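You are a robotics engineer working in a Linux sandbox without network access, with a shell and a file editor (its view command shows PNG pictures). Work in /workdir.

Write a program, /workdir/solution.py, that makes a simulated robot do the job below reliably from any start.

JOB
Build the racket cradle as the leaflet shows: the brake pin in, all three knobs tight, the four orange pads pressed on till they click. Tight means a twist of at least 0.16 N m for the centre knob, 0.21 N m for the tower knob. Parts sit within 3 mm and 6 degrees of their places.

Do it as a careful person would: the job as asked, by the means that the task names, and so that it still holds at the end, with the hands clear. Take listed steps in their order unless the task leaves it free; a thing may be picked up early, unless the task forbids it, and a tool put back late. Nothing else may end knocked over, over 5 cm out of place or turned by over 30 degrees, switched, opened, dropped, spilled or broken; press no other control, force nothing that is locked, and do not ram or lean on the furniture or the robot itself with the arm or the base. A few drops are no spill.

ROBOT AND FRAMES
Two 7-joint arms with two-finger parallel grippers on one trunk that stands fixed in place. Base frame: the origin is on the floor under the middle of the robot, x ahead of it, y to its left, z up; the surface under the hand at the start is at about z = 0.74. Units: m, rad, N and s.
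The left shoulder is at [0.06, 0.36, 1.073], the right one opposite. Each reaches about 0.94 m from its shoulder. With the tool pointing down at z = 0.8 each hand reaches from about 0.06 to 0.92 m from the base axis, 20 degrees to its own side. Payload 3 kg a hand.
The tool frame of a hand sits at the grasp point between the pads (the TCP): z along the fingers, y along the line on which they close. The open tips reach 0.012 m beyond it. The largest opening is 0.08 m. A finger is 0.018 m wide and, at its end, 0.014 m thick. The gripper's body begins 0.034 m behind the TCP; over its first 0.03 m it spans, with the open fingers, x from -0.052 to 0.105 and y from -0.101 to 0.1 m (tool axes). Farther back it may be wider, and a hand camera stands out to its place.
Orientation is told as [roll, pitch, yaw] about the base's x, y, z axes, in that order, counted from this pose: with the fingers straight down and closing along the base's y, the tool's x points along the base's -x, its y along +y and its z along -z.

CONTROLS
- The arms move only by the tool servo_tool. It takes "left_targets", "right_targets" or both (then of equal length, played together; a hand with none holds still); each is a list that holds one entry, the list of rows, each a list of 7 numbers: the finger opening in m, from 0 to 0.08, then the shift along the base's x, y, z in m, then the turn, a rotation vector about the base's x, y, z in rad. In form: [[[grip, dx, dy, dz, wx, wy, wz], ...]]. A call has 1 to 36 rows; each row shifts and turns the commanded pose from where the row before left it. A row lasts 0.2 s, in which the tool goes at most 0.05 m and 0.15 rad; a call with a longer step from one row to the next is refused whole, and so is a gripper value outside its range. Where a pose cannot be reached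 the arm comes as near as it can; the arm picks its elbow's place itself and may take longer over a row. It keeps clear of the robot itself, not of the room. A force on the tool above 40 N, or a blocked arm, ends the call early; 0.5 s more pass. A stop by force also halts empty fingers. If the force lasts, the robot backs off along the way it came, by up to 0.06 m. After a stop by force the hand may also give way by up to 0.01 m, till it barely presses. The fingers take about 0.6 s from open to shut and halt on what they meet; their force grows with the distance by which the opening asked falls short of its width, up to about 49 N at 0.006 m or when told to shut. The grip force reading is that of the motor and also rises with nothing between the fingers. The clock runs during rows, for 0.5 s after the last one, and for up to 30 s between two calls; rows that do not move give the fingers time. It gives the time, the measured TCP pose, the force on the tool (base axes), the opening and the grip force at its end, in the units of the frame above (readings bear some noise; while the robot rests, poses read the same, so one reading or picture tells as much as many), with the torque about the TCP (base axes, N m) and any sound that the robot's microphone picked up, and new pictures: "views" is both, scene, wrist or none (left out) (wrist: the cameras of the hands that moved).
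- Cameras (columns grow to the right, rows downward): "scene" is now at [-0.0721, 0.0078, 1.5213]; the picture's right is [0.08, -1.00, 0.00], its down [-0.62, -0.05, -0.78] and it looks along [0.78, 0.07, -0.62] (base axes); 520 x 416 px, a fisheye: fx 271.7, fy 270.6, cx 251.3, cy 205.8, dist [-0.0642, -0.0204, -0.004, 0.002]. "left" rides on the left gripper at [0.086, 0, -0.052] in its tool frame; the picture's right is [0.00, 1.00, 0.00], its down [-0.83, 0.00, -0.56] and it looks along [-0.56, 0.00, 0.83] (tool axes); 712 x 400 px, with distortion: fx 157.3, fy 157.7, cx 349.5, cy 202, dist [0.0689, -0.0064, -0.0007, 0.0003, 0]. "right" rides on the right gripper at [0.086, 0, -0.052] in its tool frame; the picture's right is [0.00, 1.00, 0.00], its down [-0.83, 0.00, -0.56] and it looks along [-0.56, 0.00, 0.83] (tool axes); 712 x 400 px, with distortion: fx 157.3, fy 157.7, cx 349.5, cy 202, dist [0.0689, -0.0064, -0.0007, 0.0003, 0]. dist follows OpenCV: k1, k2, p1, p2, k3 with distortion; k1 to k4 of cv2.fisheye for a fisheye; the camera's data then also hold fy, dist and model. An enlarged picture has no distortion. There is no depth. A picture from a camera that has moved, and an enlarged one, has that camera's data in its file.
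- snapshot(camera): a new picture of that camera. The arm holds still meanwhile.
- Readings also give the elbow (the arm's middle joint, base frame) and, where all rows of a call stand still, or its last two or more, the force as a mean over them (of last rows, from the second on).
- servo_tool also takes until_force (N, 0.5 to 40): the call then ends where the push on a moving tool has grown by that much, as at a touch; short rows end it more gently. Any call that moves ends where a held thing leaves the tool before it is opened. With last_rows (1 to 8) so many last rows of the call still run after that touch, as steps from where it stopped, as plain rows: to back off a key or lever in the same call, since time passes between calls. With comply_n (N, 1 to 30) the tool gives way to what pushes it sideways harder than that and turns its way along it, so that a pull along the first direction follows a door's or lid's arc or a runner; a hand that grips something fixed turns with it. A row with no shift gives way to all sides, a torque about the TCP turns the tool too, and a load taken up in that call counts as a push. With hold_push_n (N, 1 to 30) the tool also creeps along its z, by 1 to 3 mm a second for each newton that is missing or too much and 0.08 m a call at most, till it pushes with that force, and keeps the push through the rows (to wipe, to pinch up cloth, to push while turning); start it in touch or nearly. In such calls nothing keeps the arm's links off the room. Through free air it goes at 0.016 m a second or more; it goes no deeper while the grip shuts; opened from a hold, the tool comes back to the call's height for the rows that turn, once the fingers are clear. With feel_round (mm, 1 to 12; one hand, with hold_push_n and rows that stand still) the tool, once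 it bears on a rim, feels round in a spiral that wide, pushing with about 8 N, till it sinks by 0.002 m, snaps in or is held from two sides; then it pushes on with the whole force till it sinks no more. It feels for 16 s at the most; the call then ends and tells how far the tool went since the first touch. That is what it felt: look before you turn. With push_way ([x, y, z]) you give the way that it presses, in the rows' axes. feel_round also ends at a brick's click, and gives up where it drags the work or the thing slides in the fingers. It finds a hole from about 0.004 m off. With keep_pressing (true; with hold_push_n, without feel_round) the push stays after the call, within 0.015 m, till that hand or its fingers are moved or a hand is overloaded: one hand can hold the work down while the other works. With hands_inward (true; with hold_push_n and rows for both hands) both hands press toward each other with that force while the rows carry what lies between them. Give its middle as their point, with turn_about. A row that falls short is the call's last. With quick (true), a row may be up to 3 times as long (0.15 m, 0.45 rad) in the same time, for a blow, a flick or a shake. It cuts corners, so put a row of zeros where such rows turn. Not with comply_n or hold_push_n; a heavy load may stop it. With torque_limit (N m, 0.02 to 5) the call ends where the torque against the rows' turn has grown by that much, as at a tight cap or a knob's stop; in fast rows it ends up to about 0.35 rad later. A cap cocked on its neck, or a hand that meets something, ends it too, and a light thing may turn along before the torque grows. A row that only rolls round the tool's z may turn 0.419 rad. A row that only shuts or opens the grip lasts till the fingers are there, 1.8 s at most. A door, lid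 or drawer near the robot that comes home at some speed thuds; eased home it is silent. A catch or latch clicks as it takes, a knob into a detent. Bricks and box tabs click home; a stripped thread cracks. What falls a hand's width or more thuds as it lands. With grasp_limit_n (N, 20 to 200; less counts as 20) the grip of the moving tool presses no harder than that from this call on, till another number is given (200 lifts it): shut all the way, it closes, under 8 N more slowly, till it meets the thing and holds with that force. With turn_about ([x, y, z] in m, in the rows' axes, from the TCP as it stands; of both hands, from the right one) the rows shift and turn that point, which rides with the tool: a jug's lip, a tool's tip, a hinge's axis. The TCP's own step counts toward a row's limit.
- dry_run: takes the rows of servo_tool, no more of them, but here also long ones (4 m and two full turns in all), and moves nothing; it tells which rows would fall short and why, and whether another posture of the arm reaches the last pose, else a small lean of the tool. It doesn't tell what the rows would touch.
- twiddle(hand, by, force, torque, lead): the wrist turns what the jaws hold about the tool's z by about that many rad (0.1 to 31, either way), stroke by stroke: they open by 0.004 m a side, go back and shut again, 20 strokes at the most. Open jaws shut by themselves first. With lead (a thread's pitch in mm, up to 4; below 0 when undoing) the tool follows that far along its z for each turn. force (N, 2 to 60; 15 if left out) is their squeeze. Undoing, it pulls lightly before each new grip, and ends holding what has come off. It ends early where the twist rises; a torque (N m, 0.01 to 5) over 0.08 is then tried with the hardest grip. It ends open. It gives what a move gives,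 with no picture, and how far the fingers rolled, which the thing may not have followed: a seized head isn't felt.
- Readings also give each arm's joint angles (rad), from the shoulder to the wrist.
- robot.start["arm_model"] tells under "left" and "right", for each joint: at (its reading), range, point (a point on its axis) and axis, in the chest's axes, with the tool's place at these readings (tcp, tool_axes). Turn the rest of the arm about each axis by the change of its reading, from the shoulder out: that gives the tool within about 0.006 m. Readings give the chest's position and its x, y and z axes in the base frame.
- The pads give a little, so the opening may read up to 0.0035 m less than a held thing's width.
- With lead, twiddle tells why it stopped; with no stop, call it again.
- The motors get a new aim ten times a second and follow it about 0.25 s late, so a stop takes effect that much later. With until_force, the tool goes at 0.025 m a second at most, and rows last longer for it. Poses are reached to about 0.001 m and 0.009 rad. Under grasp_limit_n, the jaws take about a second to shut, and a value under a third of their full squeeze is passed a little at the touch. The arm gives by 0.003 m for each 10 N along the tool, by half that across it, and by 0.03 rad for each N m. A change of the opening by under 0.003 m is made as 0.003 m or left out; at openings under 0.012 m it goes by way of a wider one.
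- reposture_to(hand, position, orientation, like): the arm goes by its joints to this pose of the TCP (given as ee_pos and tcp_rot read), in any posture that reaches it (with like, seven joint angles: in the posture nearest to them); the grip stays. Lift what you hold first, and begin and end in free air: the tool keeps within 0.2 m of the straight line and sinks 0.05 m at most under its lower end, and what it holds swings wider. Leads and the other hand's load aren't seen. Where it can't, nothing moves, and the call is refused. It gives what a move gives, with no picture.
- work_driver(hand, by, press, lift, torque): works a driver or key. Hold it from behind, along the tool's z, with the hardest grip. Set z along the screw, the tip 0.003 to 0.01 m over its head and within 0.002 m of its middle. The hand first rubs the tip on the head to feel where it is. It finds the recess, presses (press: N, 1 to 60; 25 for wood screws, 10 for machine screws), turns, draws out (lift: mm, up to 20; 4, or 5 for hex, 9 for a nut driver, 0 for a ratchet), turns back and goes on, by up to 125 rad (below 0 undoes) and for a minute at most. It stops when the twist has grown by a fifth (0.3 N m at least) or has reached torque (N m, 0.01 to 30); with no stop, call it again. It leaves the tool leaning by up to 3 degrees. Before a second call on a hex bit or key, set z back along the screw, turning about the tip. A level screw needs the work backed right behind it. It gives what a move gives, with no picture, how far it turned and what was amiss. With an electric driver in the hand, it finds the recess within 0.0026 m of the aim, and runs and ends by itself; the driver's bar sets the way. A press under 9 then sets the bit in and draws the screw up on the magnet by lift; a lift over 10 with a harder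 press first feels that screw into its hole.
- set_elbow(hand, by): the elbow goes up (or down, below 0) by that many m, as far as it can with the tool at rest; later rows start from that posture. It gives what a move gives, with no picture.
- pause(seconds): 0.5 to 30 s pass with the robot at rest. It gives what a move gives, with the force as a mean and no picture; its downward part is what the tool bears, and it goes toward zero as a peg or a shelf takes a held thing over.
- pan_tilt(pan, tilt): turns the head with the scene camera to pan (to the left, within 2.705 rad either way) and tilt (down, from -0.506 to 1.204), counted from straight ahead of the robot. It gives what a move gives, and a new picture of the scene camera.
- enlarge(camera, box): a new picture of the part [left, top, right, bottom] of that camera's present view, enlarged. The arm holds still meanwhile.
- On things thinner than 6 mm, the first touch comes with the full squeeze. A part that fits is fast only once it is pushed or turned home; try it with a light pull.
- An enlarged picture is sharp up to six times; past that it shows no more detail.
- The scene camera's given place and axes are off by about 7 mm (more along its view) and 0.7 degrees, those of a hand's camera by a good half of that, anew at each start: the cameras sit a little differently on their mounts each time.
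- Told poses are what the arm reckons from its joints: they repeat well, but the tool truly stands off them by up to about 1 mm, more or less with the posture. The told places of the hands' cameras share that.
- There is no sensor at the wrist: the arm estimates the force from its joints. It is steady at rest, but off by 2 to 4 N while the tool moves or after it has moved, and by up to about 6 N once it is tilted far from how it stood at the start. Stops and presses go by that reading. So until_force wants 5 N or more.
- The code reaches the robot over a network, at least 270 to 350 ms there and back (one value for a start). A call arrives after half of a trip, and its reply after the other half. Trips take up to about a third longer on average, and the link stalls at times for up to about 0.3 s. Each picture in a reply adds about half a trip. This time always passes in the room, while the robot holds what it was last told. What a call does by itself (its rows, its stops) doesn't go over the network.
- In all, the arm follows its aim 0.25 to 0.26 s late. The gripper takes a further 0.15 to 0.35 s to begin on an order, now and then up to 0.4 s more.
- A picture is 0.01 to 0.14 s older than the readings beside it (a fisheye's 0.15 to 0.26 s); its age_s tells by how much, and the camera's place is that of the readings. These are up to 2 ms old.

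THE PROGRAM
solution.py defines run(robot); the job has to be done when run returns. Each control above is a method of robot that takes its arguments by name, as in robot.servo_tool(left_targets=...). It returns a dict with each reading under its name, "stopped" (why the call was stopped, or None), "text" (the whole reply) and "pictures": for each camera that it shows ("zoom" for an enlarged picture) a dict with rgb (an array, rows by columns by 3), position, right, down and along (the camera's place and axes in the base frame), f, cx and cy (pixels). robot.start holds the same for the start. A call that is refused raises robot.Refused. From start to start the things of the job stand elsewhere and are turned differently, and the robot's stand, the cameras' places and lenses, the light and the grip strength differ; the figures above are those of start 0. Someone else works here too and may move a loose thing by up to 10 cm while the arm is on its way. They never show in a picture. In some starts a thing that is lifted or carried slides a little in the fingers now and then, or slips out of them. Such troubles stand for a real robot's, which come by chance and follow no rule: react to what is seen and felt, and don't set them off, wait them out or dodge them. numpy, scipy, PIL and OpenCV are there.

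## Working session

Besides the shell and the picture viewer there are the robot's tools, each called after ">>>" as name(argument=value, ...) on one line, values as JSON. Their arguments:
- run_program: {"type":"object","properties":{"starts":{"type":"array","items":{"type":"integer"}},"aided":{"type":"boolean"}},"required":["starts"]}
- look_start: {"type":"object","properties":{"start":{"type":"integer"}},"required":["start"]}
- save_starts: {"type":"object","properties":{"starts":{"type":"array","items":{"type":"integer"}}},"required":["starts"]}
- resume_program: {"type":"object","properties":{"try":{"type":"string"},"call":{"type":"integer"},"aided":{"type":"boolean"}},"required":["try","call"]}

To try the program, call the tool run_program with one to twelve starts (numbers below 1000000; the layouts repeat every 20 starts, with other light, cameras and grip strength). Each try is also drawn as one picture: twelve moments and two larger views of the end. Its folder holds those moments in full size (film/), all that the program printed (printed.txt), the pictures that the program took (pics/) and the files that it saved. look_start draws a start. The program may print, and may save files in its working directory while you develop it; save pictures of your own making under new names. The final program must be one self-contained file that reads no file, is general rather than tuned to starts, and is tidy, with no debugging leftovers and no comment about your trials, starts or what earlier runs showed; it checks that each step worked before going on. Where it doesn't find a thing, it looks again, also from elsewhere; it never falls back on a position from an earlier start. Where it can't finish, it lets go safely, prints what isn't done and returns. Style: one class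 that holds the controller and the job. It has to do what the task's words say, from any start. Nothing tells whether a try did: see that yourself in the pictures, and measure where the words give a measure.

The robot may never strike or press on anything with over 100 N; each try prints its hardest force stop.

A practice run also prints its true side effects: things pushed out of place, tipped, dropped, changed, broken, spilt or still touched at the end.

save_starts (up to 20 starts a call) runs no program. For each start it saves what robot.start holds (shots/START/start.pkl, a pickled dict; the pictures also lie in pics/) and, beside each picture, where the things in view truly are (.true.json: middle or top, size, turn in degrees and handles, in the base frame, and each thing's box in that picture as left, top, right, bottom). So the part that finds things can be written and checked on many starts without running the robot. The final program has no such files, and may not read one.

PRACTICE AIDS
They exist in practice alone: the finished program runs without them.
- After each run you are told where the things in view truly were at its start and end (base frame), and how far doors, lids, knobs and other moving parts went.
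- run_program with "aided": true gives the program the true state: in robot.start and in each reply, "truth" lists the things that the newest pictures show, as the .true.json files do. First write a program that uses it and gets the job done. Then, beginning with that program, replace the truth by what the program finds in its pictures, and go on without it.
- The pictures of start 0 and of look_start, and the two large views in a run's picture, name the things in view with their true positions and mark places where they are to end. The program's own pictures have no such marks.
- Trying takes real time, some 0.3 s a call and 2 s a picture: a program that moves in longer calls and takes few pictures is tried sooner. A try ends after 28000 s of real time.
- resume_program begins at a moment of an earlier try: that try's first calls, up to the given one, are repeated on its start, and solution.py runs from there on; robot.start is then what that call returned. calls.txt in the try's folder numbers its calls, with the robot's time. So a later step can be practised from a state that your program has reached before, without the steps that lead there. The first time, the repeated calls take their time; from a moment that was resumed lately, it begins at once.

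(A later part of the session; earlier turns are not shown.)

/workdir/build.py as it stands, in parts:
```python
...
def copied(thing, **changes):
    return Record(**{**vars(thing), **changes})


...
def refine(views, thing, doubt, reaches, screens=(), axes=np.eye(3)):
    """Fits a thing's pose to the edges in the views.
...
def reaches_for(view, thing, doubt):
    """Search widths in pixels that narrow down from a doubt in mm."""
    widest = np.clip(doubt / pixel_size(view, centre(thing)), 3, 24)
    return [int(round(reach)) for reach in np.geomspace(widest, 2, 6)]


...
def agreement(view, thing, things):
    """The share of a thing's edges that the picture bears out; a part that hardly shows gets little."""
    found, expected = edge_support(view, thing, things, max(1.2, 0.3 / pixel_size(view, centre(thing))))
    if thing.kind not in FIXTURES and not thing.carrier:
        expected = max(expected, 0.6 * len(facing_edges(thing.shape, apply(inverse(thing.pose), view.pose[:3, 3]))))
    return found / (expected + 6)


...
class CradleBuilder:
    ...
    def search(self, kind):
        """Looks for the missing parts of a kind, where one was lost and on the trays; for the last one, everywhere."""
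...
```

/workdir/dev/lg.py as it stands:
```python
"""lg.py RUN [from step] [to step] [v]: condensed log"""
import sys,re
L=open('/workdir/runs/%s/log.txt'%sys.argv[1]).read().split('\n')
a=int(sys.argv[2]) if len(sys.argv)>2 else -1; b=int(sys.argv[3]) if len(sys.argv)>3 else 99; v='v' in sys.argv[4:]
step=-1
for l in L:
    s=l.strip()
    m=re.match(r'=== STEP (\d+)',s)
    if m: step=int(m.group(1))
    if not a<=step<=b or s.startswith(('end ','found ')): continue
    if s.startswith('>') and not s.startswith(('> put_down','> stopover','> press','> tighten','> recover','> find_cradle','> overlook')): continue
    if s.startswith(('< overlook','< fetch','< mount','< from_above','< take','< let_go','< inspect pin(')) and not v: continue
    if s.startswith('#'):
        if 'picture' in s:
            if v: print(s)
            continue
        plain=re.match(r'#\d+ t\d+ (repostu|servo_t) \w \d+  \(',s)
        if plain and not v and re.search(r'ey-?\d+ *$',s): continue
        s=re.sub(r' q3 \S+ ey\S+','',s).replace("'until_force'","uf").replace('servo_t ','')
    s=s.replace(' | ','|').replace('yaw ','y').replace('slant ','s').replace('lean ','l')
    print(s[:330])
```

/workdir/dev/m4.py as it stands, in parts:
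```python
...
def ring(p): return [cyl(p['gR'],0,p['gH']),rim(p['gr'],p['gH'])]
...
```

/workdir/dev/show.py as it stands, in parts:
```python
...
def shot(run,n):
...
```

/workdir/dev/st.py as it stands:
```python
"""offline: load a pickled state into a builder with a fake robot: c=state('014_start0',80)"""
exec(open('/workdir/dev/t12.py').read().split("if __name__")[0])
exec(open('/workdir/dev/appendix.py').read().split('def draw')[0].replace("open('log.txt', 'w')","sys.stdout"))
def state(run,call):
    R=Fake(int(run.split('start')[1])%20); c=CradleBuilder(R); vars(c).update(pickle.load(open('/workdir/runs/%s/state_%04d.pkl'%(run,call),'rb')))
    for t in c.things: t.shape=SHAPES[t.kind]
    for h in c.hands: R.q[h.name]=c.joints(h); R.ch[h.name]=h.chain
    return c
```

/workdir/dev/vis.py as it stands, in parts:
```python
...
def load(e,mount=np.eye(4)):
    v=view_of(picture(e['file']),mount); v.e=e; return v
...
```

View /tmp/a.png

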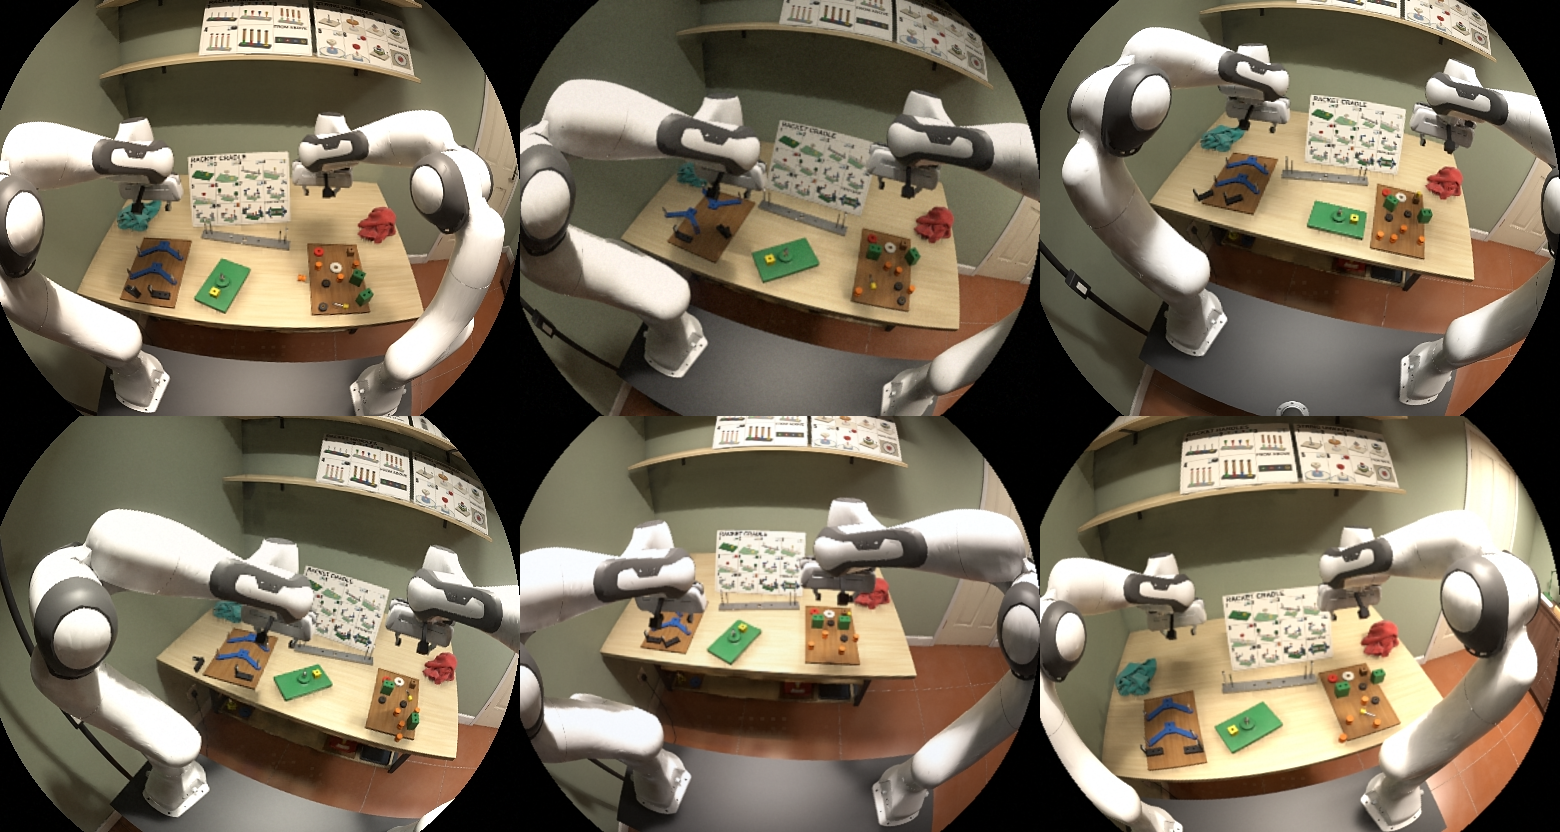

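```bash
cd /workdir && grep -l "pan_tilt" runs/*/calls.txt | head; for r in 011_start0 011_start1 012_start0 012_start1 013_start1; do echo $r; tail -n 4 runs/$r/printed.txt | cut -c1-250; grep -h "block\|above 40" runs/$r/log.txt 2>/dev/null | grep "^ *#" | head -2 | cut -c1-260; done; ls runs/012_start1/pics runs/013_start1/pics | head -20
```

```text
runs/013_start1/calls.txt
011_start0
Stopped: the base is not to be seen. Not done: bar, pin, centre knob, block, block, arm, arm, support, support, tower knob, tower knob, pad, pad, pad, pad.
the left arm finds no way
calls 113 clock 187 cpu 17 MB 180
011_start1
ring: no way is found to take the ring; trying again
ring: no way is found to take the ring; trying again
Stopped: the ring could not be put on. Not done: ring, bar, pin, centre knob, block, block, arm, arm, support, support, tower knob, tower knob, pad, pad, pad, pad.
calls 99 clock 145 cpu 17 MB 180
012_start0
    raise RuntimeError(f'the {hand.name} arm stopped: {stop or "it fell short"}')
RuntimeError: the left arm stopped: stopped in row 1 (left hand): the arm was blocked (forearm on something outside); the commanded pose is now the measured one

calls 21 clock 39 cpu 7 MB 195
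    #20 t37 servo_t l 14  (334.3 429.9 1109.9 | yaw 5.2 slant 0.4) w80.1 F[1, 1, 1] Tz0.05 stopped in row 14 (left hand): the arm was blocked (forearm on something outside); the commanded pose is now the measured one 
  #21 t39 servo_t l 1  (331.1 431.3 1113.1 | yaw 2.9 slant 0.2) w80.1 F[0, 2, 2] Tz0.04 stopped in row 1 (left hand): the arm was blocked (forearm on something outside); the commanded pose is now the measured one 
012_start1
    raise RuntimeError(f'the {hand.name} arm stopped: {stop or "it fell short"}')
RuntimeError: the left arm stopped: stopped in row 2 (left hand): the arm was blocked (forearm on something outside); the commanded pose is now the measured one

calls 93 clock 180 cpu 16 MB 193
        #85 t160 servo_t l 11  (436.6 314.8 1052.0 | yaw 13.8 slant 0.3) w58.9 F[0, -1, 0] Tz0.12 stopped in row 9 (left hand): the arm was blocked (forearm on something outside); the commanded pose is now the measured one 
        #86 t163 servo_t l 4  (437.3 315.7 1056.6 | yaw 12.3 slant 0.5) w58.9 F[0, 1, 2] Tz-0.07 stopped in row 2 (left hand): the arm was blocked (forearm on something outside); the commanded pose is now the measured one 
013_start1
runs/012_start1/pics:
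000_left.json
000_left.png
000_right.json
000_right.png
000_scene.json
000_scene.png
002_zoom.json
002_zoom.png
006_zoom.json
006_zoom.png
008_zoom.json
008_zoom.png
011_zoom.json
011_zoom.png
014_zoom.json
014_zoom.png
016_zoom.json
016_zoom.png
019_zoom.json
```

```bash
cd /workdir && cat runs/013_start1/calls.txt | tail -8; ls runs/013_start1/pics | grep png | tr '\n' ' '; tail -n 25 runs/013_start1/solution.py; python - <<'E'
import cv2,glob,numpy as np
F=sorted(glob.glob('runs/013_start1/pics/*scene.png'))[1:]
ims=[cv2.imread(f) for f in F[:3]]
cv2.imwrite('/tmp/a.png',np.hstack(ims))
E
```

```text
12 37.8 s reposture_to
13 42.3 s servo_tool
14 43.4 s set_elbow
15 44.8 s reposture_to
16 48.2 s reposture_to
17 53.8 s reposture_to
18 57.7 s reposture_to
19 61.7 s reposture_to
000_left.png 000_right.png 000_scene.png 001_scene.png 002_scene.png 003_scene.png 004_scene.png 005_scene.png             r = d.call('reposture_to', hand='left', position=(pose[:3, 3] / 1000).tolist(), like=q.tolist(), orientation=Rotation.from_matrix(pose[:3, :3] @ FINGERS_DOWN).as_euler('xyz').tolist())
            say(r['text'][:300].replace('\n', ' | ') if tag == 'a' else '')
        except robot.Refused as e:
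            pass
        say(tag, 'dt %.1f' % (d.readings['clock'] - t), 'maxdq %.2f' % np.abs(q - q0).max(), 'like', q.round(2), 'got', d.joints(h).round(2), d.readings['left_elbow'], 'err', (d.tool(h) - pose)[:3, 3].round(1))
    for pan, tilt in ((1.5, 0.2), (2.5, 0.2), (-1.5, 0.2), (-2.5, 0.2), (0, 0.67)):
        d.robot.pan_tilt(pan=pan, tilt=tilt)
    rep(frame((500, 350, 1000), tool_axes(1.0)), 'a')
    rep(frame((600, 100, 950), tool_axes(-1.0)), 'b')
    rep(frame((450, 150, 870), tool_axes(1.5, 0.6)), 'c')
    rep(frame((450, 150, 840), tool_axes(1.5, 0.0)), 'd')
    d.move(h, frame((450, 150, 950), tool_axes(1.5)))
    d.move(h, frame((650, 300, 950), tool_axes(-1.5)))
    say(d.joints(h), d.readings['left_elbow'])
    rep(d.tool(h), 'inplace')
    d.move(h, frame((420, 200, 950), tool_axes(1.0)))
    say(d.joints(h), d.readings['left_elbow'])
    d.call('set_elbow', hand='left', by=0.3)
    say(d.joints(h), d.readings['left_elbow'])
    rep(d.tool(h), 'inplace')
    rep(frame((330, 430, 1120), tool_axes(0)), 'home')
    rep(frame((700, 0, 900), tool_axes(2.0)), 'far')
    rep(frame((700, 0, 900), tool_axes(-2.5)), 'spin')
    rep(frame((500, 350, 1000), tool_axes(0.0)), 'back')
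    say(h.chain.limits)
```

View /tmp/a.png

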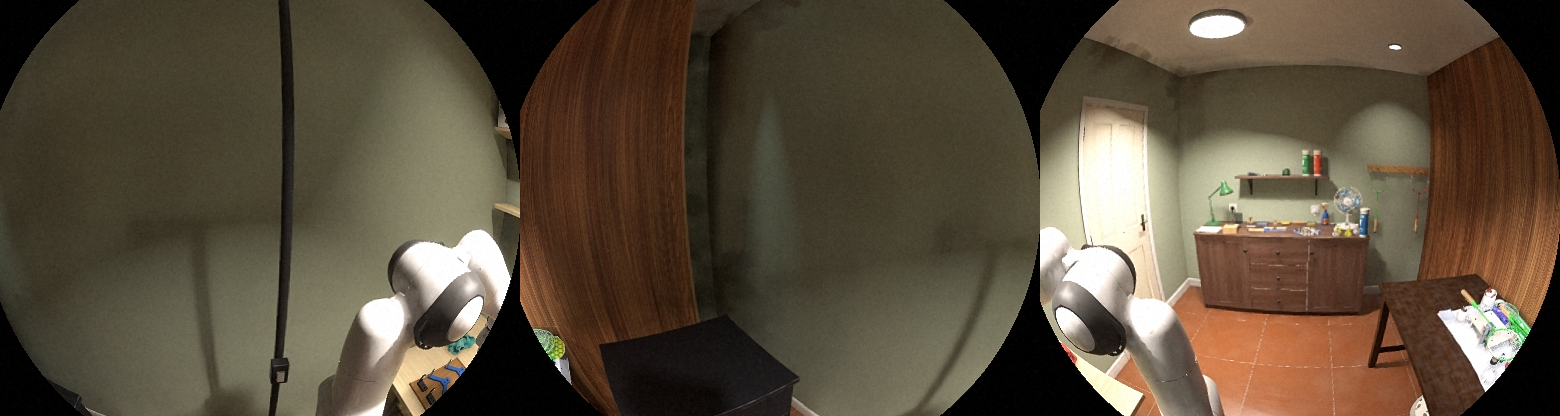

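```bash
cd /workdir && cat > /tmp/t.py <<'E'
import cv2,glob,json,pickle,numpy as np
# plan strips: remap the scene picture to (bearing, elevation) on the left side
rows=[]
for s in range(20):
    f=glob.glob('shots/%d/pics/*scene.png'%s)[0]; j=json.load(open(f.replace('.png','.json'))); im=cv2.imread(f)
    st=pickle.load(open(sorted(glob.glob('runs/02[34]_start%d/state_*.pkl'%s))[0],'rb')); b=st['bounds']
    az,el=np.meshgrid(np.radians(np.arange(110,50,-.25)),np.radians(np.arange(-20,-62,-.4)))
    d=np.stack([np.cos(az)*np.cos(el),np.sin(az)*np.cos(el),np.sin(el)],-1); R=np.array([j['right'],j['down'],j['along']]); l=d@R.T
    th=np.arccos(l[...,2]); k=j['dist']; r=th*(1+k[0]*th**2+k[1]*th**4+k[2]*th**6+k[3]*th**8); n=np.hypot(l[...,0],l[...,1])
    u=(j['cx']+j['f']*r*l[...,0]/n).astype('f4'); v=(j['cy']+j['fy']*r*l[...,1]/n).astype('f4')
    o=(255*(cv2.remap(im,u,v,cv2.INTER_LINEAR)/255)**.6).astype('u1')
    for a in range(60,110,10): cv2.line(o,((110-a)*4,95),((110-a)*4,105),(0,255,255))
    cv2.putText(o,'%d: %d,%d'%(s,b[0,0],b[1,1]),(2,12),0,.45,(255,255,0),1); rows.append(o)
cv2.imwrite('/tmp/a.png',np.vstack([np.hstack(rows[i:i+5]) for i in range(0,20,5)]))
print(j['position'])
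E
python /tmp/t.py
```

```text
[-0.0915, 0.0305, 1.4991]
```

View /tmp/a.png

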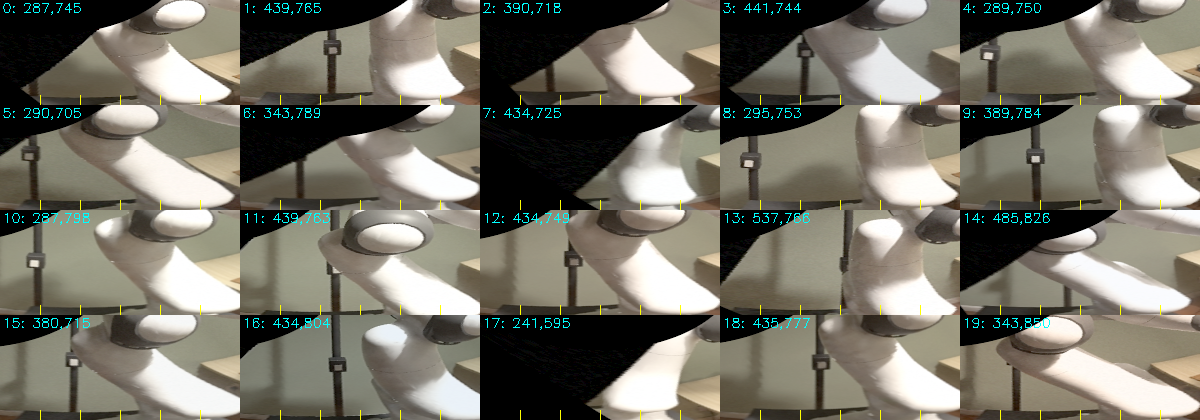

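```bash
cd /workdir && cat > /tmp/t.py <<'E'
import cv2,glob,json,pickle,numpy as np
B={1:86.75,3:88.75,4:102,5:101.75,6:95,8:101.75,9:90.75,10:100.5,11:86.25,12:86.75,13:78.25,14:83.25,15:91.75,16:85.75,18:84.25,19:96}
A=[];r=[]
for s in range(20):
    j=json.load(open(glob.glob('shots/%d/pics/*scene.json'%s)[0])); st=pickle.load(open(sorted(glob.glob('runs/02[34]_start%d/state_*.pkl'%s))[0],'rb')); b=st['bounds']
    print(s,b[0].round(),round(b[1,1]),round(b[1,1]-b[0,1]),end=' | ')
    if s in B:
        a=np.radians(B[s]); n=np.array([np.sin(a),-np.cos(a)]); A.append(n); r.append(n@(np.array(j['position'][:2])*1e3-b[0]))
x=np.linalg.lstsq(np.array(A),np.array(r),rcond=None)[0]; print('\npole from near right corner',x,(np.array(A)@x-r).round())
E
python /tmp/t.py
```

```text
0 [ 287. -604.] 746 1350 | 1 [ 440. -544.] 766 1310 | 2 [ 390. -611.] 719 1330 | 3 [ 441. -545.] 745 1290 | 4 [ 290. -600.] 750 1350 | 5 [ 290. -555.] 705 1260 | 6 [ 343. -550.] 790 1340 | 7 [ 434. -604.] 726 1330 | 8 [ 296. -607.] 753 1360 | 9 [ 389. -545.] 785 1330 | 10 [ 287. -551.] 799 1350 | 11 [ 439. -557.] 763 1320 | 12 [ 435. -551.] 749 1300 | 13 [ 537. -563.] 767 1330 | 14 [ 485. -513.] 827 1340 | 15 [ 381. -505.] 715 1220 | 16 [ 434. -505.] 805 1310 | 17 [ 242. -754.] 596 1350 | 18 [ 436. -552.] 778 1330 | 19 [ 344. -499.] 851 1350 | 
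pole from near right corner [-487.91726006 1148.52582127] [  0.  13.   0.   0. -11.   6.  -7.  -4.  -4.   7.  11.  -1.  -2. -18.
  -3.  12.]
```

```bash
cd /workdir
python dev/lg.py 023_start4 2 2 v | cut -c1-200 | grep -v "^#[0-9]* t" | head -22; python - <<'E'
import pickle
S=pickle.load(open('runs/023_start3/shots.pkl','rb'))
print([(s['n'],s['tag'].split('/')[-1][:6]) for s in S if 95<s['n']<135])
E
grep -n "height_over\|STEP\|tighten" runs/023_start3/log.txt | grep -v "picture\|> height" | sed -n '20,40p' | cut -c1-150
```

```text
=== STEP 2 pin resume at call 82 cpu 15
< plan plan[right c3.06 take(545.9 -327.8 810.2|y-34.1 s47.0) w18 o28 early0.0 seat(394.2 144.3 762.0|y45.8 l0.0)]
#84 picture 29 fetch/inspect
#86 picture 30 fetch/inspect
! RuntimeError the pin is not where it was
! RuntimeError the pin is not where it was
> recover
< plan plan[right c1.91 take(561.2 -329.6 786.2|y-10.6 s31.5) w18 o28 early0.4 seat(394.2 144.3 762.0|y150.8 l0.0)]
#88 picture 31 fetch/inspect
#90 picture 32 fetch/inspect
< inspect pin(518.5 -327.5 758.8|y85.5 l54.2) s0.45 pin(518.5 -327.5 758.8|y85.5 l54.2) s0.45
< plan plan[right c1.41 take(561.4 -329.5 789.8|y177.3 s0.0) w18 o32 early0.4 seat(394.2 144.3 762.0|y15.8 l0.0)]
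#93 picture 33 fetch/take
#97 picture 34 fetch/take/gauge_grasp/measure_grasp
TRUE pin (569, -331, 772) y147 t39
< measure_grasp  (518.3 -328.6 758.8|y86.0 l54.2) in tool [-43.16   0.    30.48] [-44.  -41.7  85.2]
< gauge_grasp  bias [ 0. -0. -0.] in tool [-43.16   0.    30.48]
< take  pin(518.3 -328.6 758.8|y86.0 l54.2) s0.45
< fetch plan[right c1.41 take(561.4 -329.5 789.8|y177.3 s0.0) w18 o32 early0.4 seat(394.2 144.3 762.0|y15.8 l0.0)]
#101 picture 35 insert/aim_at
TRUE pin (401, 126, 890) y13 t93
< track True base(441.6 172.4 740.0|y-149.1 l0.0) s0.74
[(96, 'measur'), (97, 'aim_at'), (98, 'measur'), (99, 'height'), (100, 'height'), (101, 'height'), (102, 'height'), (103, 'find_c'), (104, 'height'), (105, 'height'), (106, 'height'), (107, 'overlo'), (108, 'inspec'), (109, 'inspec'), (110, 'take'), (111, 'measur'), (112, 'aim_at'), (113, 'find_c'), (114, 'aim_at'), (115, 'find_c'), (116, 'measur'), (117, 'aim_at'), (118, 'find_c'), (119, 'aim_at'), (120, 'find_c'), (121, 'measur'), (122, 'aim_at'), (123, 'find_c'), (124, 'aim_at'), (125, 'find_c'), (126, 'measur'), (127, 'aim_at'), (128, 'find_c'), (129, 'aim_at'), (130, 'find_c'), (131, 'measur'), (132, 'inspec'), (133, 'inspec'), (134, 'take')]
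708:  === STEP 8 support resume at call 312 cpu 28
768:    < height_over 0.93 support(669.8 334.0 864.9 | yaw 89.5 lean 6.5) s0.78 
772:  === STEP 9 support resume at call 336 cpu 29
831:    < height_over 2.57 support(665.6 13.1 865.8 | yaw -91.6 lean 6.7) s0.75 
835:  === STEP 10 tower knob resume at call 361 cpu 31
897:    < height_over 6.78 tower knob(671.1 333.0 880.4 | yaw 13.6 lean 1.5) s0.84 
898:    > tighten tower knob(671.1 333.0 880.4 | yaw 13.6 lean 1.5) s0.84 6.78
976:    < tighten False 
993:    < height_over  tower knob(671.1 333.0 880.4 | yaw 13.6 lean 1.5) s0.84 
1014:    < height_over  tower knob(674.1 334.0 880.4 | yaw 12.6 lean 1.5) s0.84 Traceback (most recent call last):
  File "/workdir/dev/lg.py", line 21, in <module>
    print(s[:330])
    ~~~~~^^^^^^^^^
BrokenPipeError: [Errno 32] Broken pipe
```

```bash
cd /workdir && sed -n '897,993p' runs/023_start3/log.txt | grep -v "servo_t" | cut -c1-260 | sed 's/{.*}//; s/q3.*ey-\?[0-9]*//' | awk 'NR<6||NR%5==0||NR>36' | head -24; python dev/show.py 023_start3 99 100 101 102 104 105
```

```text
    < height_over 6.78 tower knob(671.1 333.0 880.4 | yaw 13.6 lean 1.5) s0.84 
    > tighten tower knob(671.1 333.0 880.4 | yaw 13.6 lean 1.5) s0.84 6.78
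      > from_above [670.7, 333.1, 889.6] 46.41 [0.0, -0.5, -1.0, -1.5, -2.0]
      < from_above [left, (670.7 333.1 889.6 | yaw 30.0 slant 0.0)] 
      #388 t920 repostu l 0  (670.7 332.9 932.9 | yaw 30.1 slant 0.3) w46.2 F[-2, -1, 0] Tz0.04   
      #400 t982 twiddle l 0  (673.5 335.2 894.9 | yaw -84.5 slant 0.2) w45.4 F[-2, 0, 2] Tz0.00   fingers rolled: 2.007 | strokes: 2
      #410 t1044 twiddle l 0  (674.1 336.3 894.1 | yaw -84.6 slant 0.3) w48.3 F[-1, 0, 1] Tz0.12   fingers rolled: 2.007 | strokes: 2
      #420 t1106 twiddle l 0  (674.8 338.1 892.4 | yaw -84.7 slant 0.2) w45.1 F[0, 0, 1] Tz-0.07   fingers rolled: 2.007 | strokes: 2
      #430 t1136 twiddle l 0  (663.8 328.8 890.8 | yaw 29.9 slant 0.1) w0.0 F[-1, 0, 1] Tz-0.12  the jaws are shut, and hold nothing fingers rolled: 0.0 | strokes: 0
      #440 t1152 twiddle l 0  (664.1 328.9 890.8 | yaw 29.9 slant 0.2) w0.0 F[-2, 0, 1] Tz-0.07  the jaws are shut, and hold nothing fingers rolled: 0.0 | strokes: 0
      #450 t1169 twiddle l 0  (664.2 329.0 890.8 | yaw 29.8 slant 0.0) w0.0 F[-1, -1, 0] Tz0.08  the jaws are shut, and hold nothing fingers rolled: 0.0 | strokes: 0
      #454 t1176 twiddle l 0  (664.3 329.1 890.5 | yaw 29.9 slant 0.3) w0.0 F[-2, 1, 2] Tz0.03  the jaws are shut, and hold nothing fingers rolled: 0.0 | strokes: 0
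      #456 t1180 twiddle l 0  (664.4 329.1 890.5 | yaw 30.0 slant 0.2) w0.0 F[-2, 0, 2] Tz-0.15  the jaws are shut, and hold nothing fingers rolled: 0.0 | strokes: 0
      #458 t1183 twiddle l 0  (664.2 329.3 890.4 | yaw 29.8 slant 0.3) w0.0 F[-3, 0, 1] Tz-0.06  the jaws are shut, and hold nothing fingers rolled: 0.0 | strokes: 0
      #460 t1186 twiddle l 0  (664.5 329.1 890.5 | yaw 29.7 slant 0.2) w0.0 F[-2, 0, 1] Tz-0.26  the jaws are shut, and hold nothing fingers rolled: 0.0 | strokes: 0
    < tighten False 
    > flatten tower knob(671.1 333.0 880.4 | yaw 13.6 lean 1.5) s0.84
    > height_over tower knob(671.1 333.0 880.4 | yaw 13.6 lean 1.5) s0.84
      #465 picture 100 secure/height_over
      TRUE ring (669, 174, 784) y149 t0; knob (669, 175, 810) y-80 t0; knob (685, 335, 883) y51 t0; support (656, 40, 890) y-92 t7; base (669, 175, 780) y-94 t0; block (656, 28, 826) y82 t0; arm (658, 50, 879) y-99 t7; block (685, 324, 826) y84 t0; bar (669, 1
      > track rec bar(667.4 172.8 789.1 | yaw 89.2 lean 0.2) s0.81 2
      < track False bar(667.4 172.8 789.1 | yaw 89.2 lean 0.2) s0.81 
      #467 picture 101 secure/height_over
      > track rec bar(667.4 172.8 789.1 | yaw 89.2 lean 0.2) s0.81 2
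```

View /tmp/a.png

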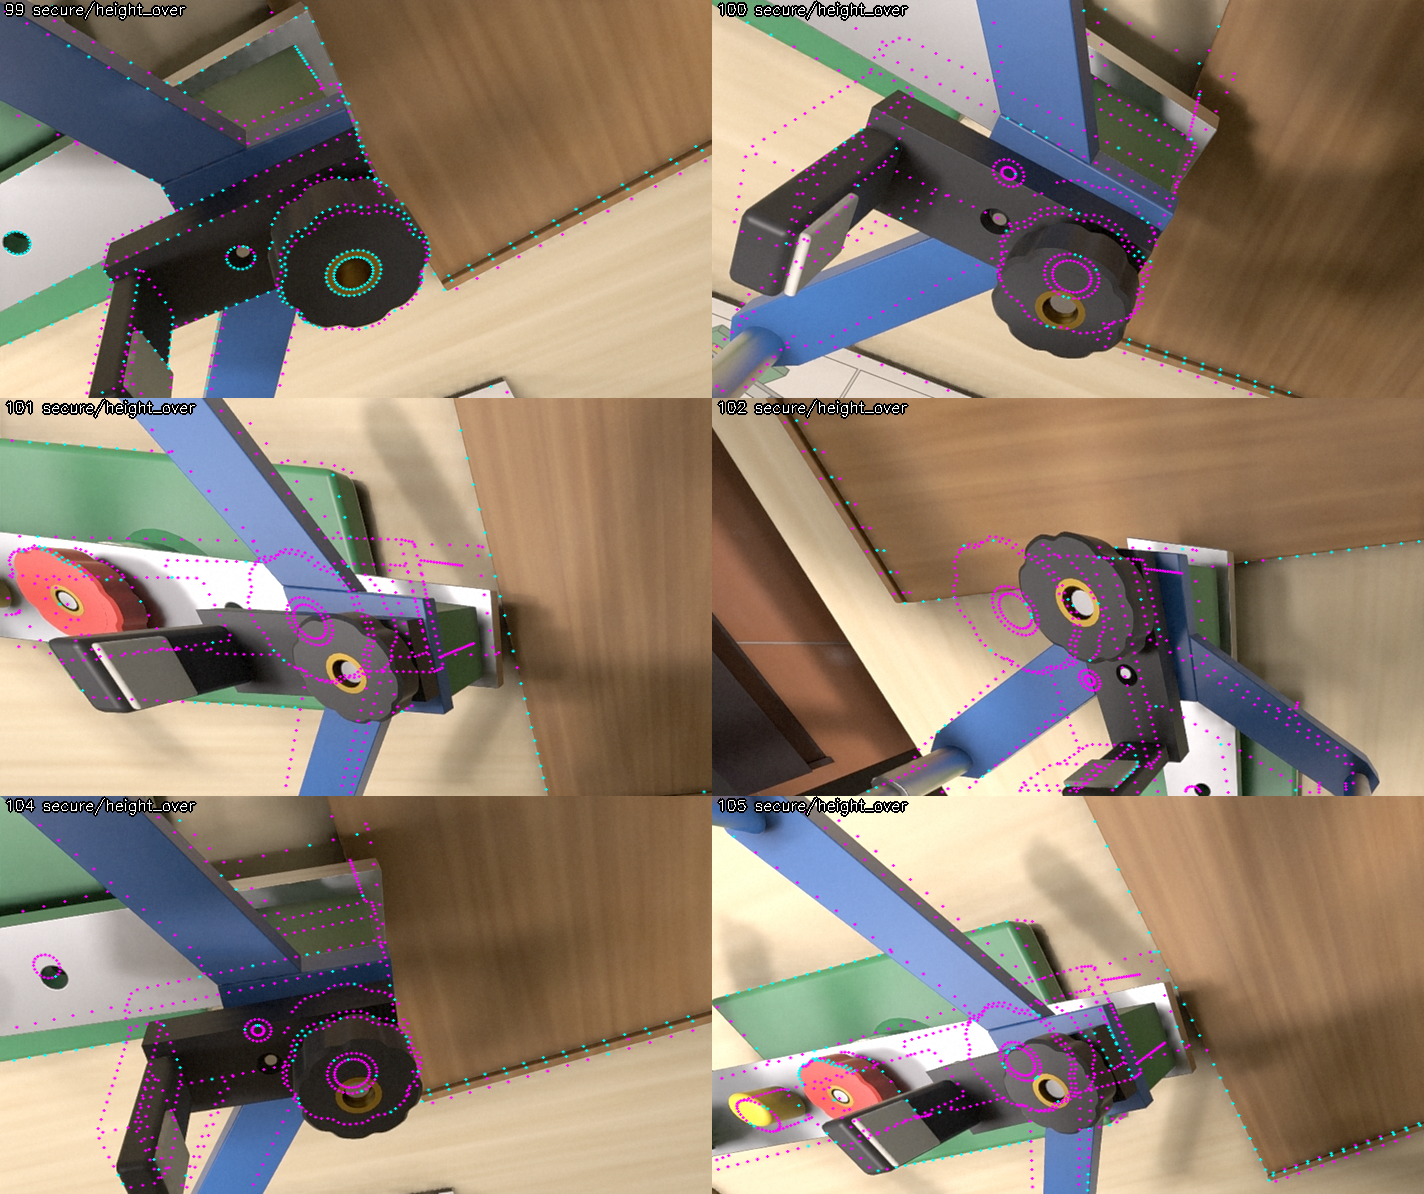

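```bash
cd /workdir && sed -n '903,945p' runs/023_start3/log.txt | cut -c1-200 | sed 's/{.*}//; s/q3.*ey-\?[0-9]*//; s/^ *//; s/fingers rolled//; s/servo_t//' | awk '{printf "%s%s", $0, (NR%2?" || ":"\n")}' | cut -c1-215; echo; python - <<'E'
import glob,re
for d in sorted(glob.glob('runs/023_start*')):
    L=open(d+'/log.txt').read().split('\n'); out=[]
    for i,l in enumerate(L):
        if l.strip().startswith('< from_above'): goal=l
        if l.strip().startswith('< tighten'):
            j=i-1; P=[]
            while not L[j].strip().startswith('> tighten'):
                if 'twiddle' in L[j]: P.append([float(x) for x in re.search(r'\((\S+) (\S+) (\S+) \|',L[j]).groups()])
                j-=1
            g=[float(x) for x in re.search(r'\((\S+) (\S+) (\S+) \|',goal).groups()]
            out.append('%s%s n%d first(%.1f %.1f) last(%.1f %.1f %.1f)'%(goal.split('[')[1][0],l.split()[2][0],len(P),P[-1][0]-g[0],P[-1][1]-g[1],P[0][0]-g[0],P[0][1]-g[1],P[0][2]-g[2]))
    T=re.findall(r'base \((\d+, \d+), 780\) y(-?\d+)','\n'.join(L))
    print(d[-6:],' | '.join(out),T[:6])
E
```

```text
#390 t923  l 4  (670.6 333.0 905.9 | yaw 30.1 slant 0.4) w46.2 F[1, -1, 2] Tz-0.08    || #391 t924  l 4  (671.2 332.7 896.6 | yaw 30.0 slant 0.2) w46.2 F[0, 0, 1] Tz-0.01   
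#392 t933 twiddle l 0  (670.8 333.1 896.6 | yaw -84.6 slant 0.4) w47.0 F[1, 0, 0] Tz-0.07   : 2.007 | strokes: 2 || #393 t937  l 14  (671.4 332.6 897.1 | yaw 30.0 slant 0.2) w47.0 F[-1, 1, 1] Tz0.06   
#394 t945 twiddle l 0  (670.8 334.1 896.5 | yaw -84.6 slant 0.1) w48.3 F[-1, 0, 1] Tz-0.03   : 2.007 | strokes: 2 || #395 t949  l 14  (671.3 332.6 895.1 | yaw 30.0 slant 0.1) w48.3 F[1, 0, 1] Tz-0.03   
#396 t958 twiddle l 0  (671.1 334.2 894.3 | yaw -84.7 slant 0.1) w45.6 F[-1, 0, 2] Tz0.02   : 2.007 | strokes: 2 || #397 t961  l 14  (671.6 332.4 896.0 | yaw 30.5 slant 0.1) w45.6 F[-1, 0, 2] Tz0.06   
#398 t970 twiddle l 0  (672.4 334.3 896.2 | yaw -84.6 slant 0.1) w48.3 F[-1, 0, 1] Tz0.05   : 2.007 | strokes: 2 || #399 t974  l 14  (671.2 332.9 894.5 | yaw 30.6 slant 0.2) w48.3 F[1, 1, -1] Tz0.03   
#400 t982 twiddle l 0  (673.5 335.2 894.9 | yaw -84.5 slant 0.2) w45.4 F[-2, 0, 2] Tz0.00   : 2.007 | strokes: 2 || #401 t986  l 14  (670.4 332.2 895.1 | yaw 30.1 slant 0.2) w45.4 F[-2, 1, 2] Tz0.07   
#402 t995 twiddle l 0  (674.2 335.6 896.0 | yaw -84.7 slant 0.2) w48.3 F[-1, -1, 0] Tz-0.13   : 2.007 | strokes: 2 || #403 t998  l 14  (669.9 333.3 893.9 | yaw 30.3 slant 0.1) w48.3 F[2, 1, -1] Tz0.11   
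#404 t1007 twiddle l 0  (673.3 335.5 894.3 | yaw -84.6 slant 0.1) w45.1 F[0, 2, 0] Tz0.07   : 2.007 | strokes: 2 || #405 t1010  l 14  (670.4 332.5 894.8 | yaw 30.2 slant 0.1) w45.1 F[0, 0, 0] Tz0.10   
#406 t1019 twiddle l 0  (673.3 335.4 894.5 | yaw -84.7 slant 0.2) w48.3 F[-1, 1, 2] Tz0.13   : 2.007 | strokes: 2 || #407 t1023  l 14  (670.6 332.2 895.0 | yaw 30.4 slant 0.4) w48.3 F[0, 0, 0] Tz-0.12   
#408 t1032 twiddle l 0  (673.6 336.1 895.0 | yaw -84.5 slant 0.4) w46.2 F[-1, 2, 1] Tz0.02   : 2.007 | strokes: 2 || #409 t1035  l 14  (670.6 333.7 893.8 | yaw 30.4 slant 0.2) w46.2 F[-2, -1, 1] Tz-0.11   
#410 t1044 twiddle l 0  (674.1 336.3 894.1 | yaw -84.6 slant 0.3) w48.3 F[-1, 0, 1] Tz0.12   : 2.007 | strokes: 2 || #411 t1047  l 14  (671.2 333.8 893.0 | yaw 30.5 slant 0.2) w48.3 F[0, 0, 0] Tz0.08   
#412 t1056 twiddle l 0  (672.3 335.6 893.5 | yaw -84.5 slant 0.3) w45.6 F[-2, -1, 1] Tz-0.09   : 2.007 | strokes: 2 || #413 t1060  l 14  (671.0 333.7 893.6 | yaw 30.4 slant 0.3) w45.6 F[0, 0, 1] Tz-0.05   
#414 t1068 twiddle l 0  (672.4 333.8 894.0 | yaw -84.3 slant 0.2) w48.3 F[-2, 0, 3] Tz0.04   : 2.007 | strokes: 2 || #415 t1072  l 14  (671.5 333.0 892.7 | yaw 30.1 slant 0.4) w48.3 F[-1, 0, 0] Tz-0.02   
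#416 t1080 twiddle l 0  (676.9 339.5 893.3 | yaw -84.7 slant 0.2) w45.1 F[-2, 0, 1] Tz-0.02   : 2.007 | strokes: 2 || #417 t1084  l 14  (671.0 333.1 891.4 | yaw 30.0 slant 0.3) w45.1 F[-1, 2, 1] Tz0.05   
#418 t1092 twiddle l 0  (676.4 338.7 892.4 | yaw -84.7 slant 0.2) w48.3 F[-3, 0, 1] Tz0.06   : 2.007 | strokes: 2 || #419 t1096  l 14  (670.5 334.3 893.1 | yaw 29.7 slant 0.2) w48.3 F[0, 1, 1] Tz0.17   
#420 t1106 twiddle l 0  (674.8 338.1 892.4 | yaw -84.7 slant 0.2) w45.1 F[0, 0, 1] Tz-0.07   : 2.007 | strokes: 2 || #421 t1110  l 14  (671.6 333.0 891.7 | yaw 30.1 slant 0.2) w45.1 F[1, 0, 1] Tz-0.06   
#422 t1118 twiddle l 0  (677.5 339.8 892.2 | yaw -84.8 slant 0.2) w48.3 F[1, 1, 1] Tz0.08   : 2.007 | strokes: 2 || #423 t1122  l 14  (666.8 328.5 892.7 | yaw 29.2 slant 0.9) w48.1 F[-14, -4, 6] Tz-0.66   
#424 t1126 twiddle l 0  (663.1 327.1 891.9 | yaw 28.7 slant 1.0) w0.0 F[-1, 0, 3] Tz-0.01  the jaws are shut, and hold nothing f || #425 t1126  l 1  (667.2 329.0 890.3 | yaw 29.6 slant 0.3) w0.0 F[-15, -9, 4] Tz-0.0
#426 t1129 twiddle l 0  (663.7 328.4 891.2 | yaw 29.7 slant 0.2) w0.0 F[-2, 0, 0] Tz0.03  the jaws are shut, and hold nothing fi || #427 t1130  l 1  (667.1 329.0 890.3 | yaw 29.8 slant 0.5) w0.0 F[-14, -8, 2] Tz-0.1
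#428 t1132 twiddle l 0  (663.8 329.0 890.9 | yaw 30.0 slant 0.4) w0.0 F[-2, -1, 1] Tz-0.16  the jaws are shut, and hold nothing  || #429 t1133  l 1  (667.0 329.2 890.3 | yaw 29.6 slant 0.4) w0.0 F[-14, -6, 2] Tz-0.2
#430 t1136 twiddle l 0  (663.8 328.8 890.8 | yaw 29.9 slant 0.1) w0.0 F[-1, 0, 1] Tz-0.12  the jaws are shut, and hold nothing f || #431 t1137  l 1  (667.3 329.3 890.2 | yaw 29.6 slant 0.5) w0.0 F[-15, -9, 2] Tz-0.2
#432 t1139 twiddle l 0  (664.0 329.0 890.5 | yaw 29.8 slant 0.3) w0.0 F[-1, 0, 1] Tz-0.07  the jaws are shut, and hold nothing f || 

start0 rT n21 first(1.2 -1.2) last(-0.3 -1.4 -0.1) | rT n20 first(-0.3 -0.4) last(0.6 -0.4 0.3) | rT n21 first(0.5 2.6) last(1.4 0.5 -0.7) []
start2 rT n21 first(1.1 -1.1) last(-0.4 -1.4 -0.6) | rT n20 first(-0.3 -0.5) last(-0.2 -0.2 -0.5) | rT n20 first(0.1 2.2) last(-0.4 0.3 1.3) []
start3 lT n20 first(-1.3 0.6) last(-1.6 1.0 2.1) | lF n35 first(0.1 0.0) last(-6.2 -4.0 0.9) [('669, 175', '-94')]
start4  []
start5 rT n21 first(0.4 -1.1) last(-0.6 -1.3 -0.7) | rT n20 first(-1.9 -1.7) last(-1.2 0.1 1.2) []
start6 rT n21 first(0.2 -0.1) last(-0.2 -0.8 1.9) []
start7 rT n20 first(0.8 -1.5) last(-0.2 -2.0 0.2) | rT n20 first(-0.8 -0.9) last(0.7 0.5 0.7) | rT n20 first(0.1 0.3) last(-2.6 -1.7 1.2) []
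start8 rT n20 first(-0.2 -0.6) last(-0.6 -0.8 1.3) | lT n20 first(0.1 0.1) last(1.6 -0.7 1.7) | rT n20 first(0.0 0.3) last(-0.5 1.0 0.1) []
```

```bash
cd /workdir; python dev/show.py 023_start4 29 30 31 32 33 34
```

```text
(no output)
```

View /tmp/a.png

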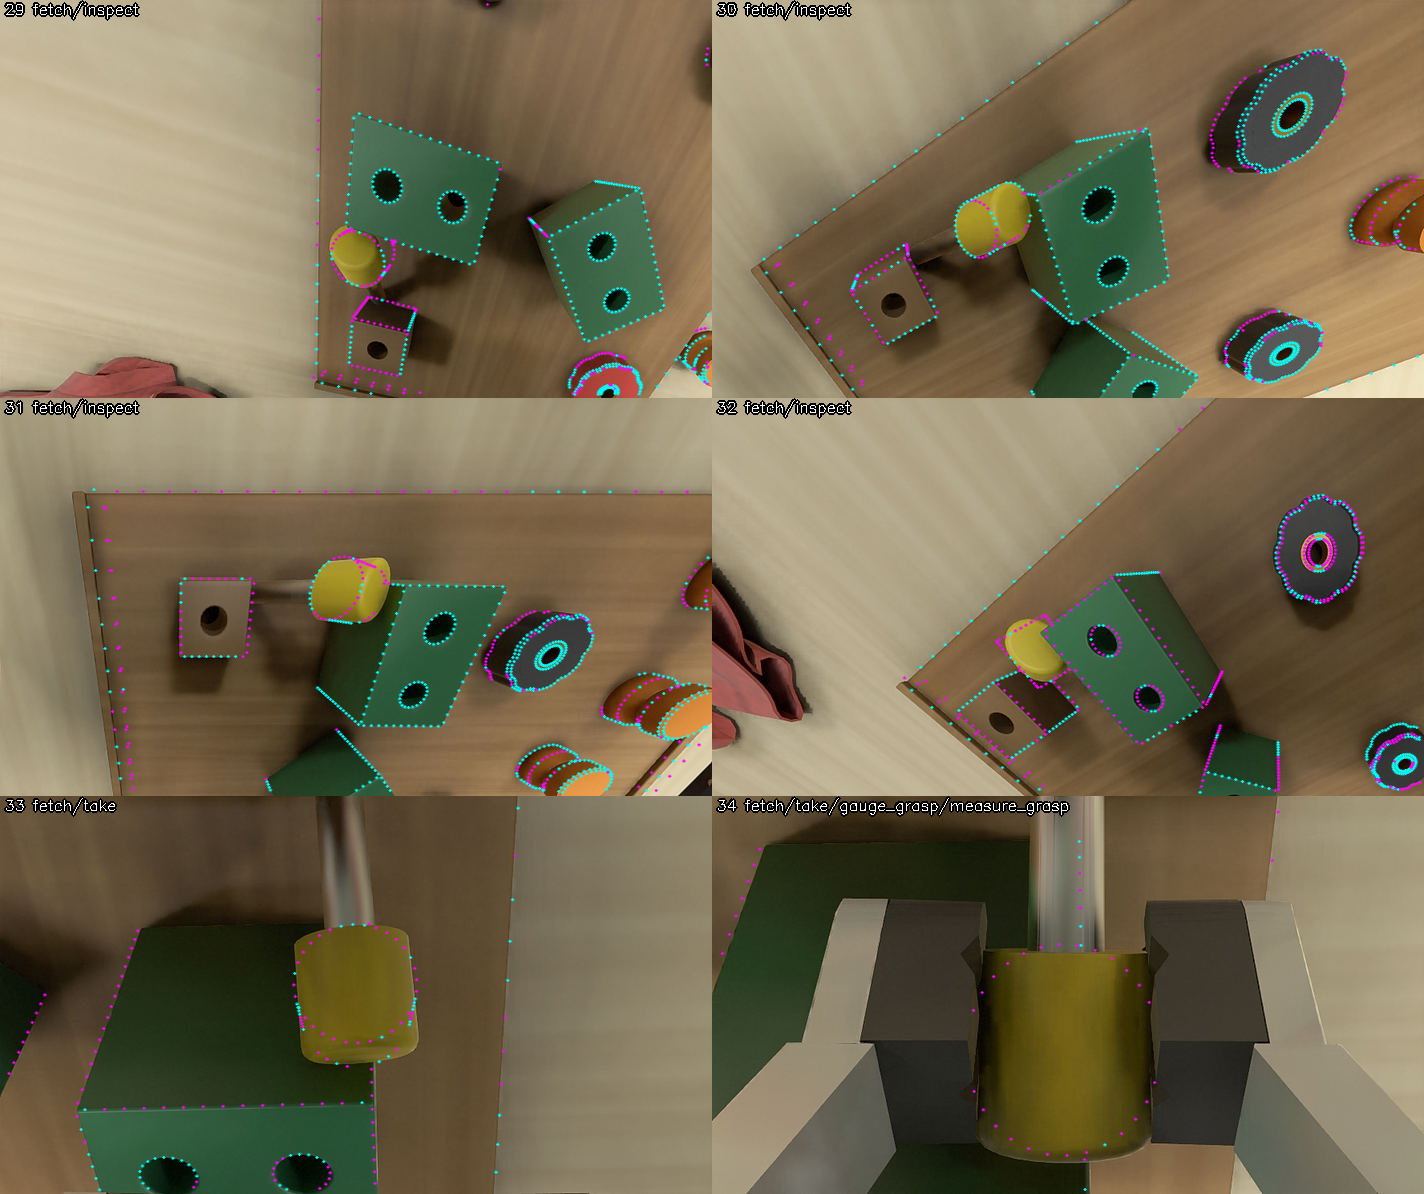

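```bash
cd /workdir && cat > /tmp/t.py <<'E'
import sys; sys.argv=['x']
exec(open('/workdir/dev/show.py').read().split("if __name__")[0])
import collections
R=collections.defaultdict(list)
for d in sorted(glob.glob('/workdir/runs/023_start*')):
    run=d.split('/')[-1]; S=pickle.load(open(d+'/shots.pkl','rb'))
    for e in S:
        if 'measure_grasp' in e['tag'] and e['held']:
            v=shot(run,e['n']); t=v.held[0]; t.carrier=True
            u=copied(t); refine([v],u,[2,.5,2,.01,.03,.02],reaches_for(v,u,1.5),axes=e['tool'][:3,:3])
            R[t.kind,'gauge' in e['tag']].append((agreement(v,u,[]),run[-1]+':%d'%e['n']))
for k in sorted(R):
    a=sorted(R[k]); print(k,len(a),'median %.2f'%a[len(a)//2][0],' '.join('%.2f(%s)'%x for x in a[:5]))
E
python /tmp/t.py
```

```text
('arm', False) 29 median 0.79 0.68(5:136) 0.69(5:141) 0.71(2:71) 0.73(2:64) 0.77(5:124)
('arm', True) 29 median 0.83 0.79(5:135) 0.79(5:79) 0.79(5:111) 0.79(5:130) 0.80(5:140)
('bar', False) 8 median 0.83 0.71(2:28) 0.73(8:27) 0.78(3:27) 0.79(0:27) 0.83(4:27)
('bar', True) 8 median 0.88 0.85(2:26) 0.86(6:25) 0.86(8:25) 0.87(0:25) 0.88(5:30)
('block', False) 15 median 0.83 0.76(2:57) 0.77(6:56) 0.78(2:50) 0.81(3:50) 0.82(3:63)
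('block', True) 15 median 0.81 0.77(6:47) 0.79(6:54) 0.79(7:48) 0.79(8:54) 0.80(3:49)
('centre knob', False) 7 median 0.59 0.54(2:42) 0.55(3:41) 0.57(6:41) 0.59(8:41) 0.62(5:52)
('centre knob', True) 7 median 0.68 0.05(6:39) 0.55(3:39) 0.67(8:39) 0.68(2:40) 0.68(0:44)
('pad', False) 16 median 0.52 0.26(7:136) 0.34(2:134) 0.38(2:116) 0.38(2:125) 0.43(2:108)
('pad', True) 16 median 0.49 0.32(7:134) 0.36(2:106) 0.37(7:118) 0.41(2:114) 0.42(2:123)
('pin', False) 9 median 0.82 0.43(4:36) 0.78(3:34) 0.79(0:39) 0.80(2:35) 0.82(5:39)
('pin', True) 9 median 0.72 0.29(4:34) 0.40(2:33) 0.49(8:32) 0.62(0:37) 0.72(7:33)
('ring', False) 8 median 0.85 0.79(3:20) 0.80(8:20) 0.84(6:20) 0.85(0:20) 0.85(2:21)
('ring', True) 9 median 0.83 0.55(3:18) 0.75(8:18) 0.78(5:18) 0.81(5:23) 0.83(0:18)
('support', False) 12 median 0.72 0.67(8:81) 0.68(0:82) 0.68(2:85) 0.69(3:84) 0.70(5:195)
('support', True) 12 median 0.77 0.37(7:76) 0.62(2:83) 0.68(0:89) 0.69(7:83) 0.71(8:79)
('tower knob', False) 38 median 0.62 0.50(2:100) 0.55(2:92) 0.58(3:260) 0.58(3:198) 0.58(0:106)
('tower knob', True) 17 median 0.59 0.50(7:98) 0.56(3:111) 0.57(2:98) 0.57(3:159) 0.58(3:255)
```

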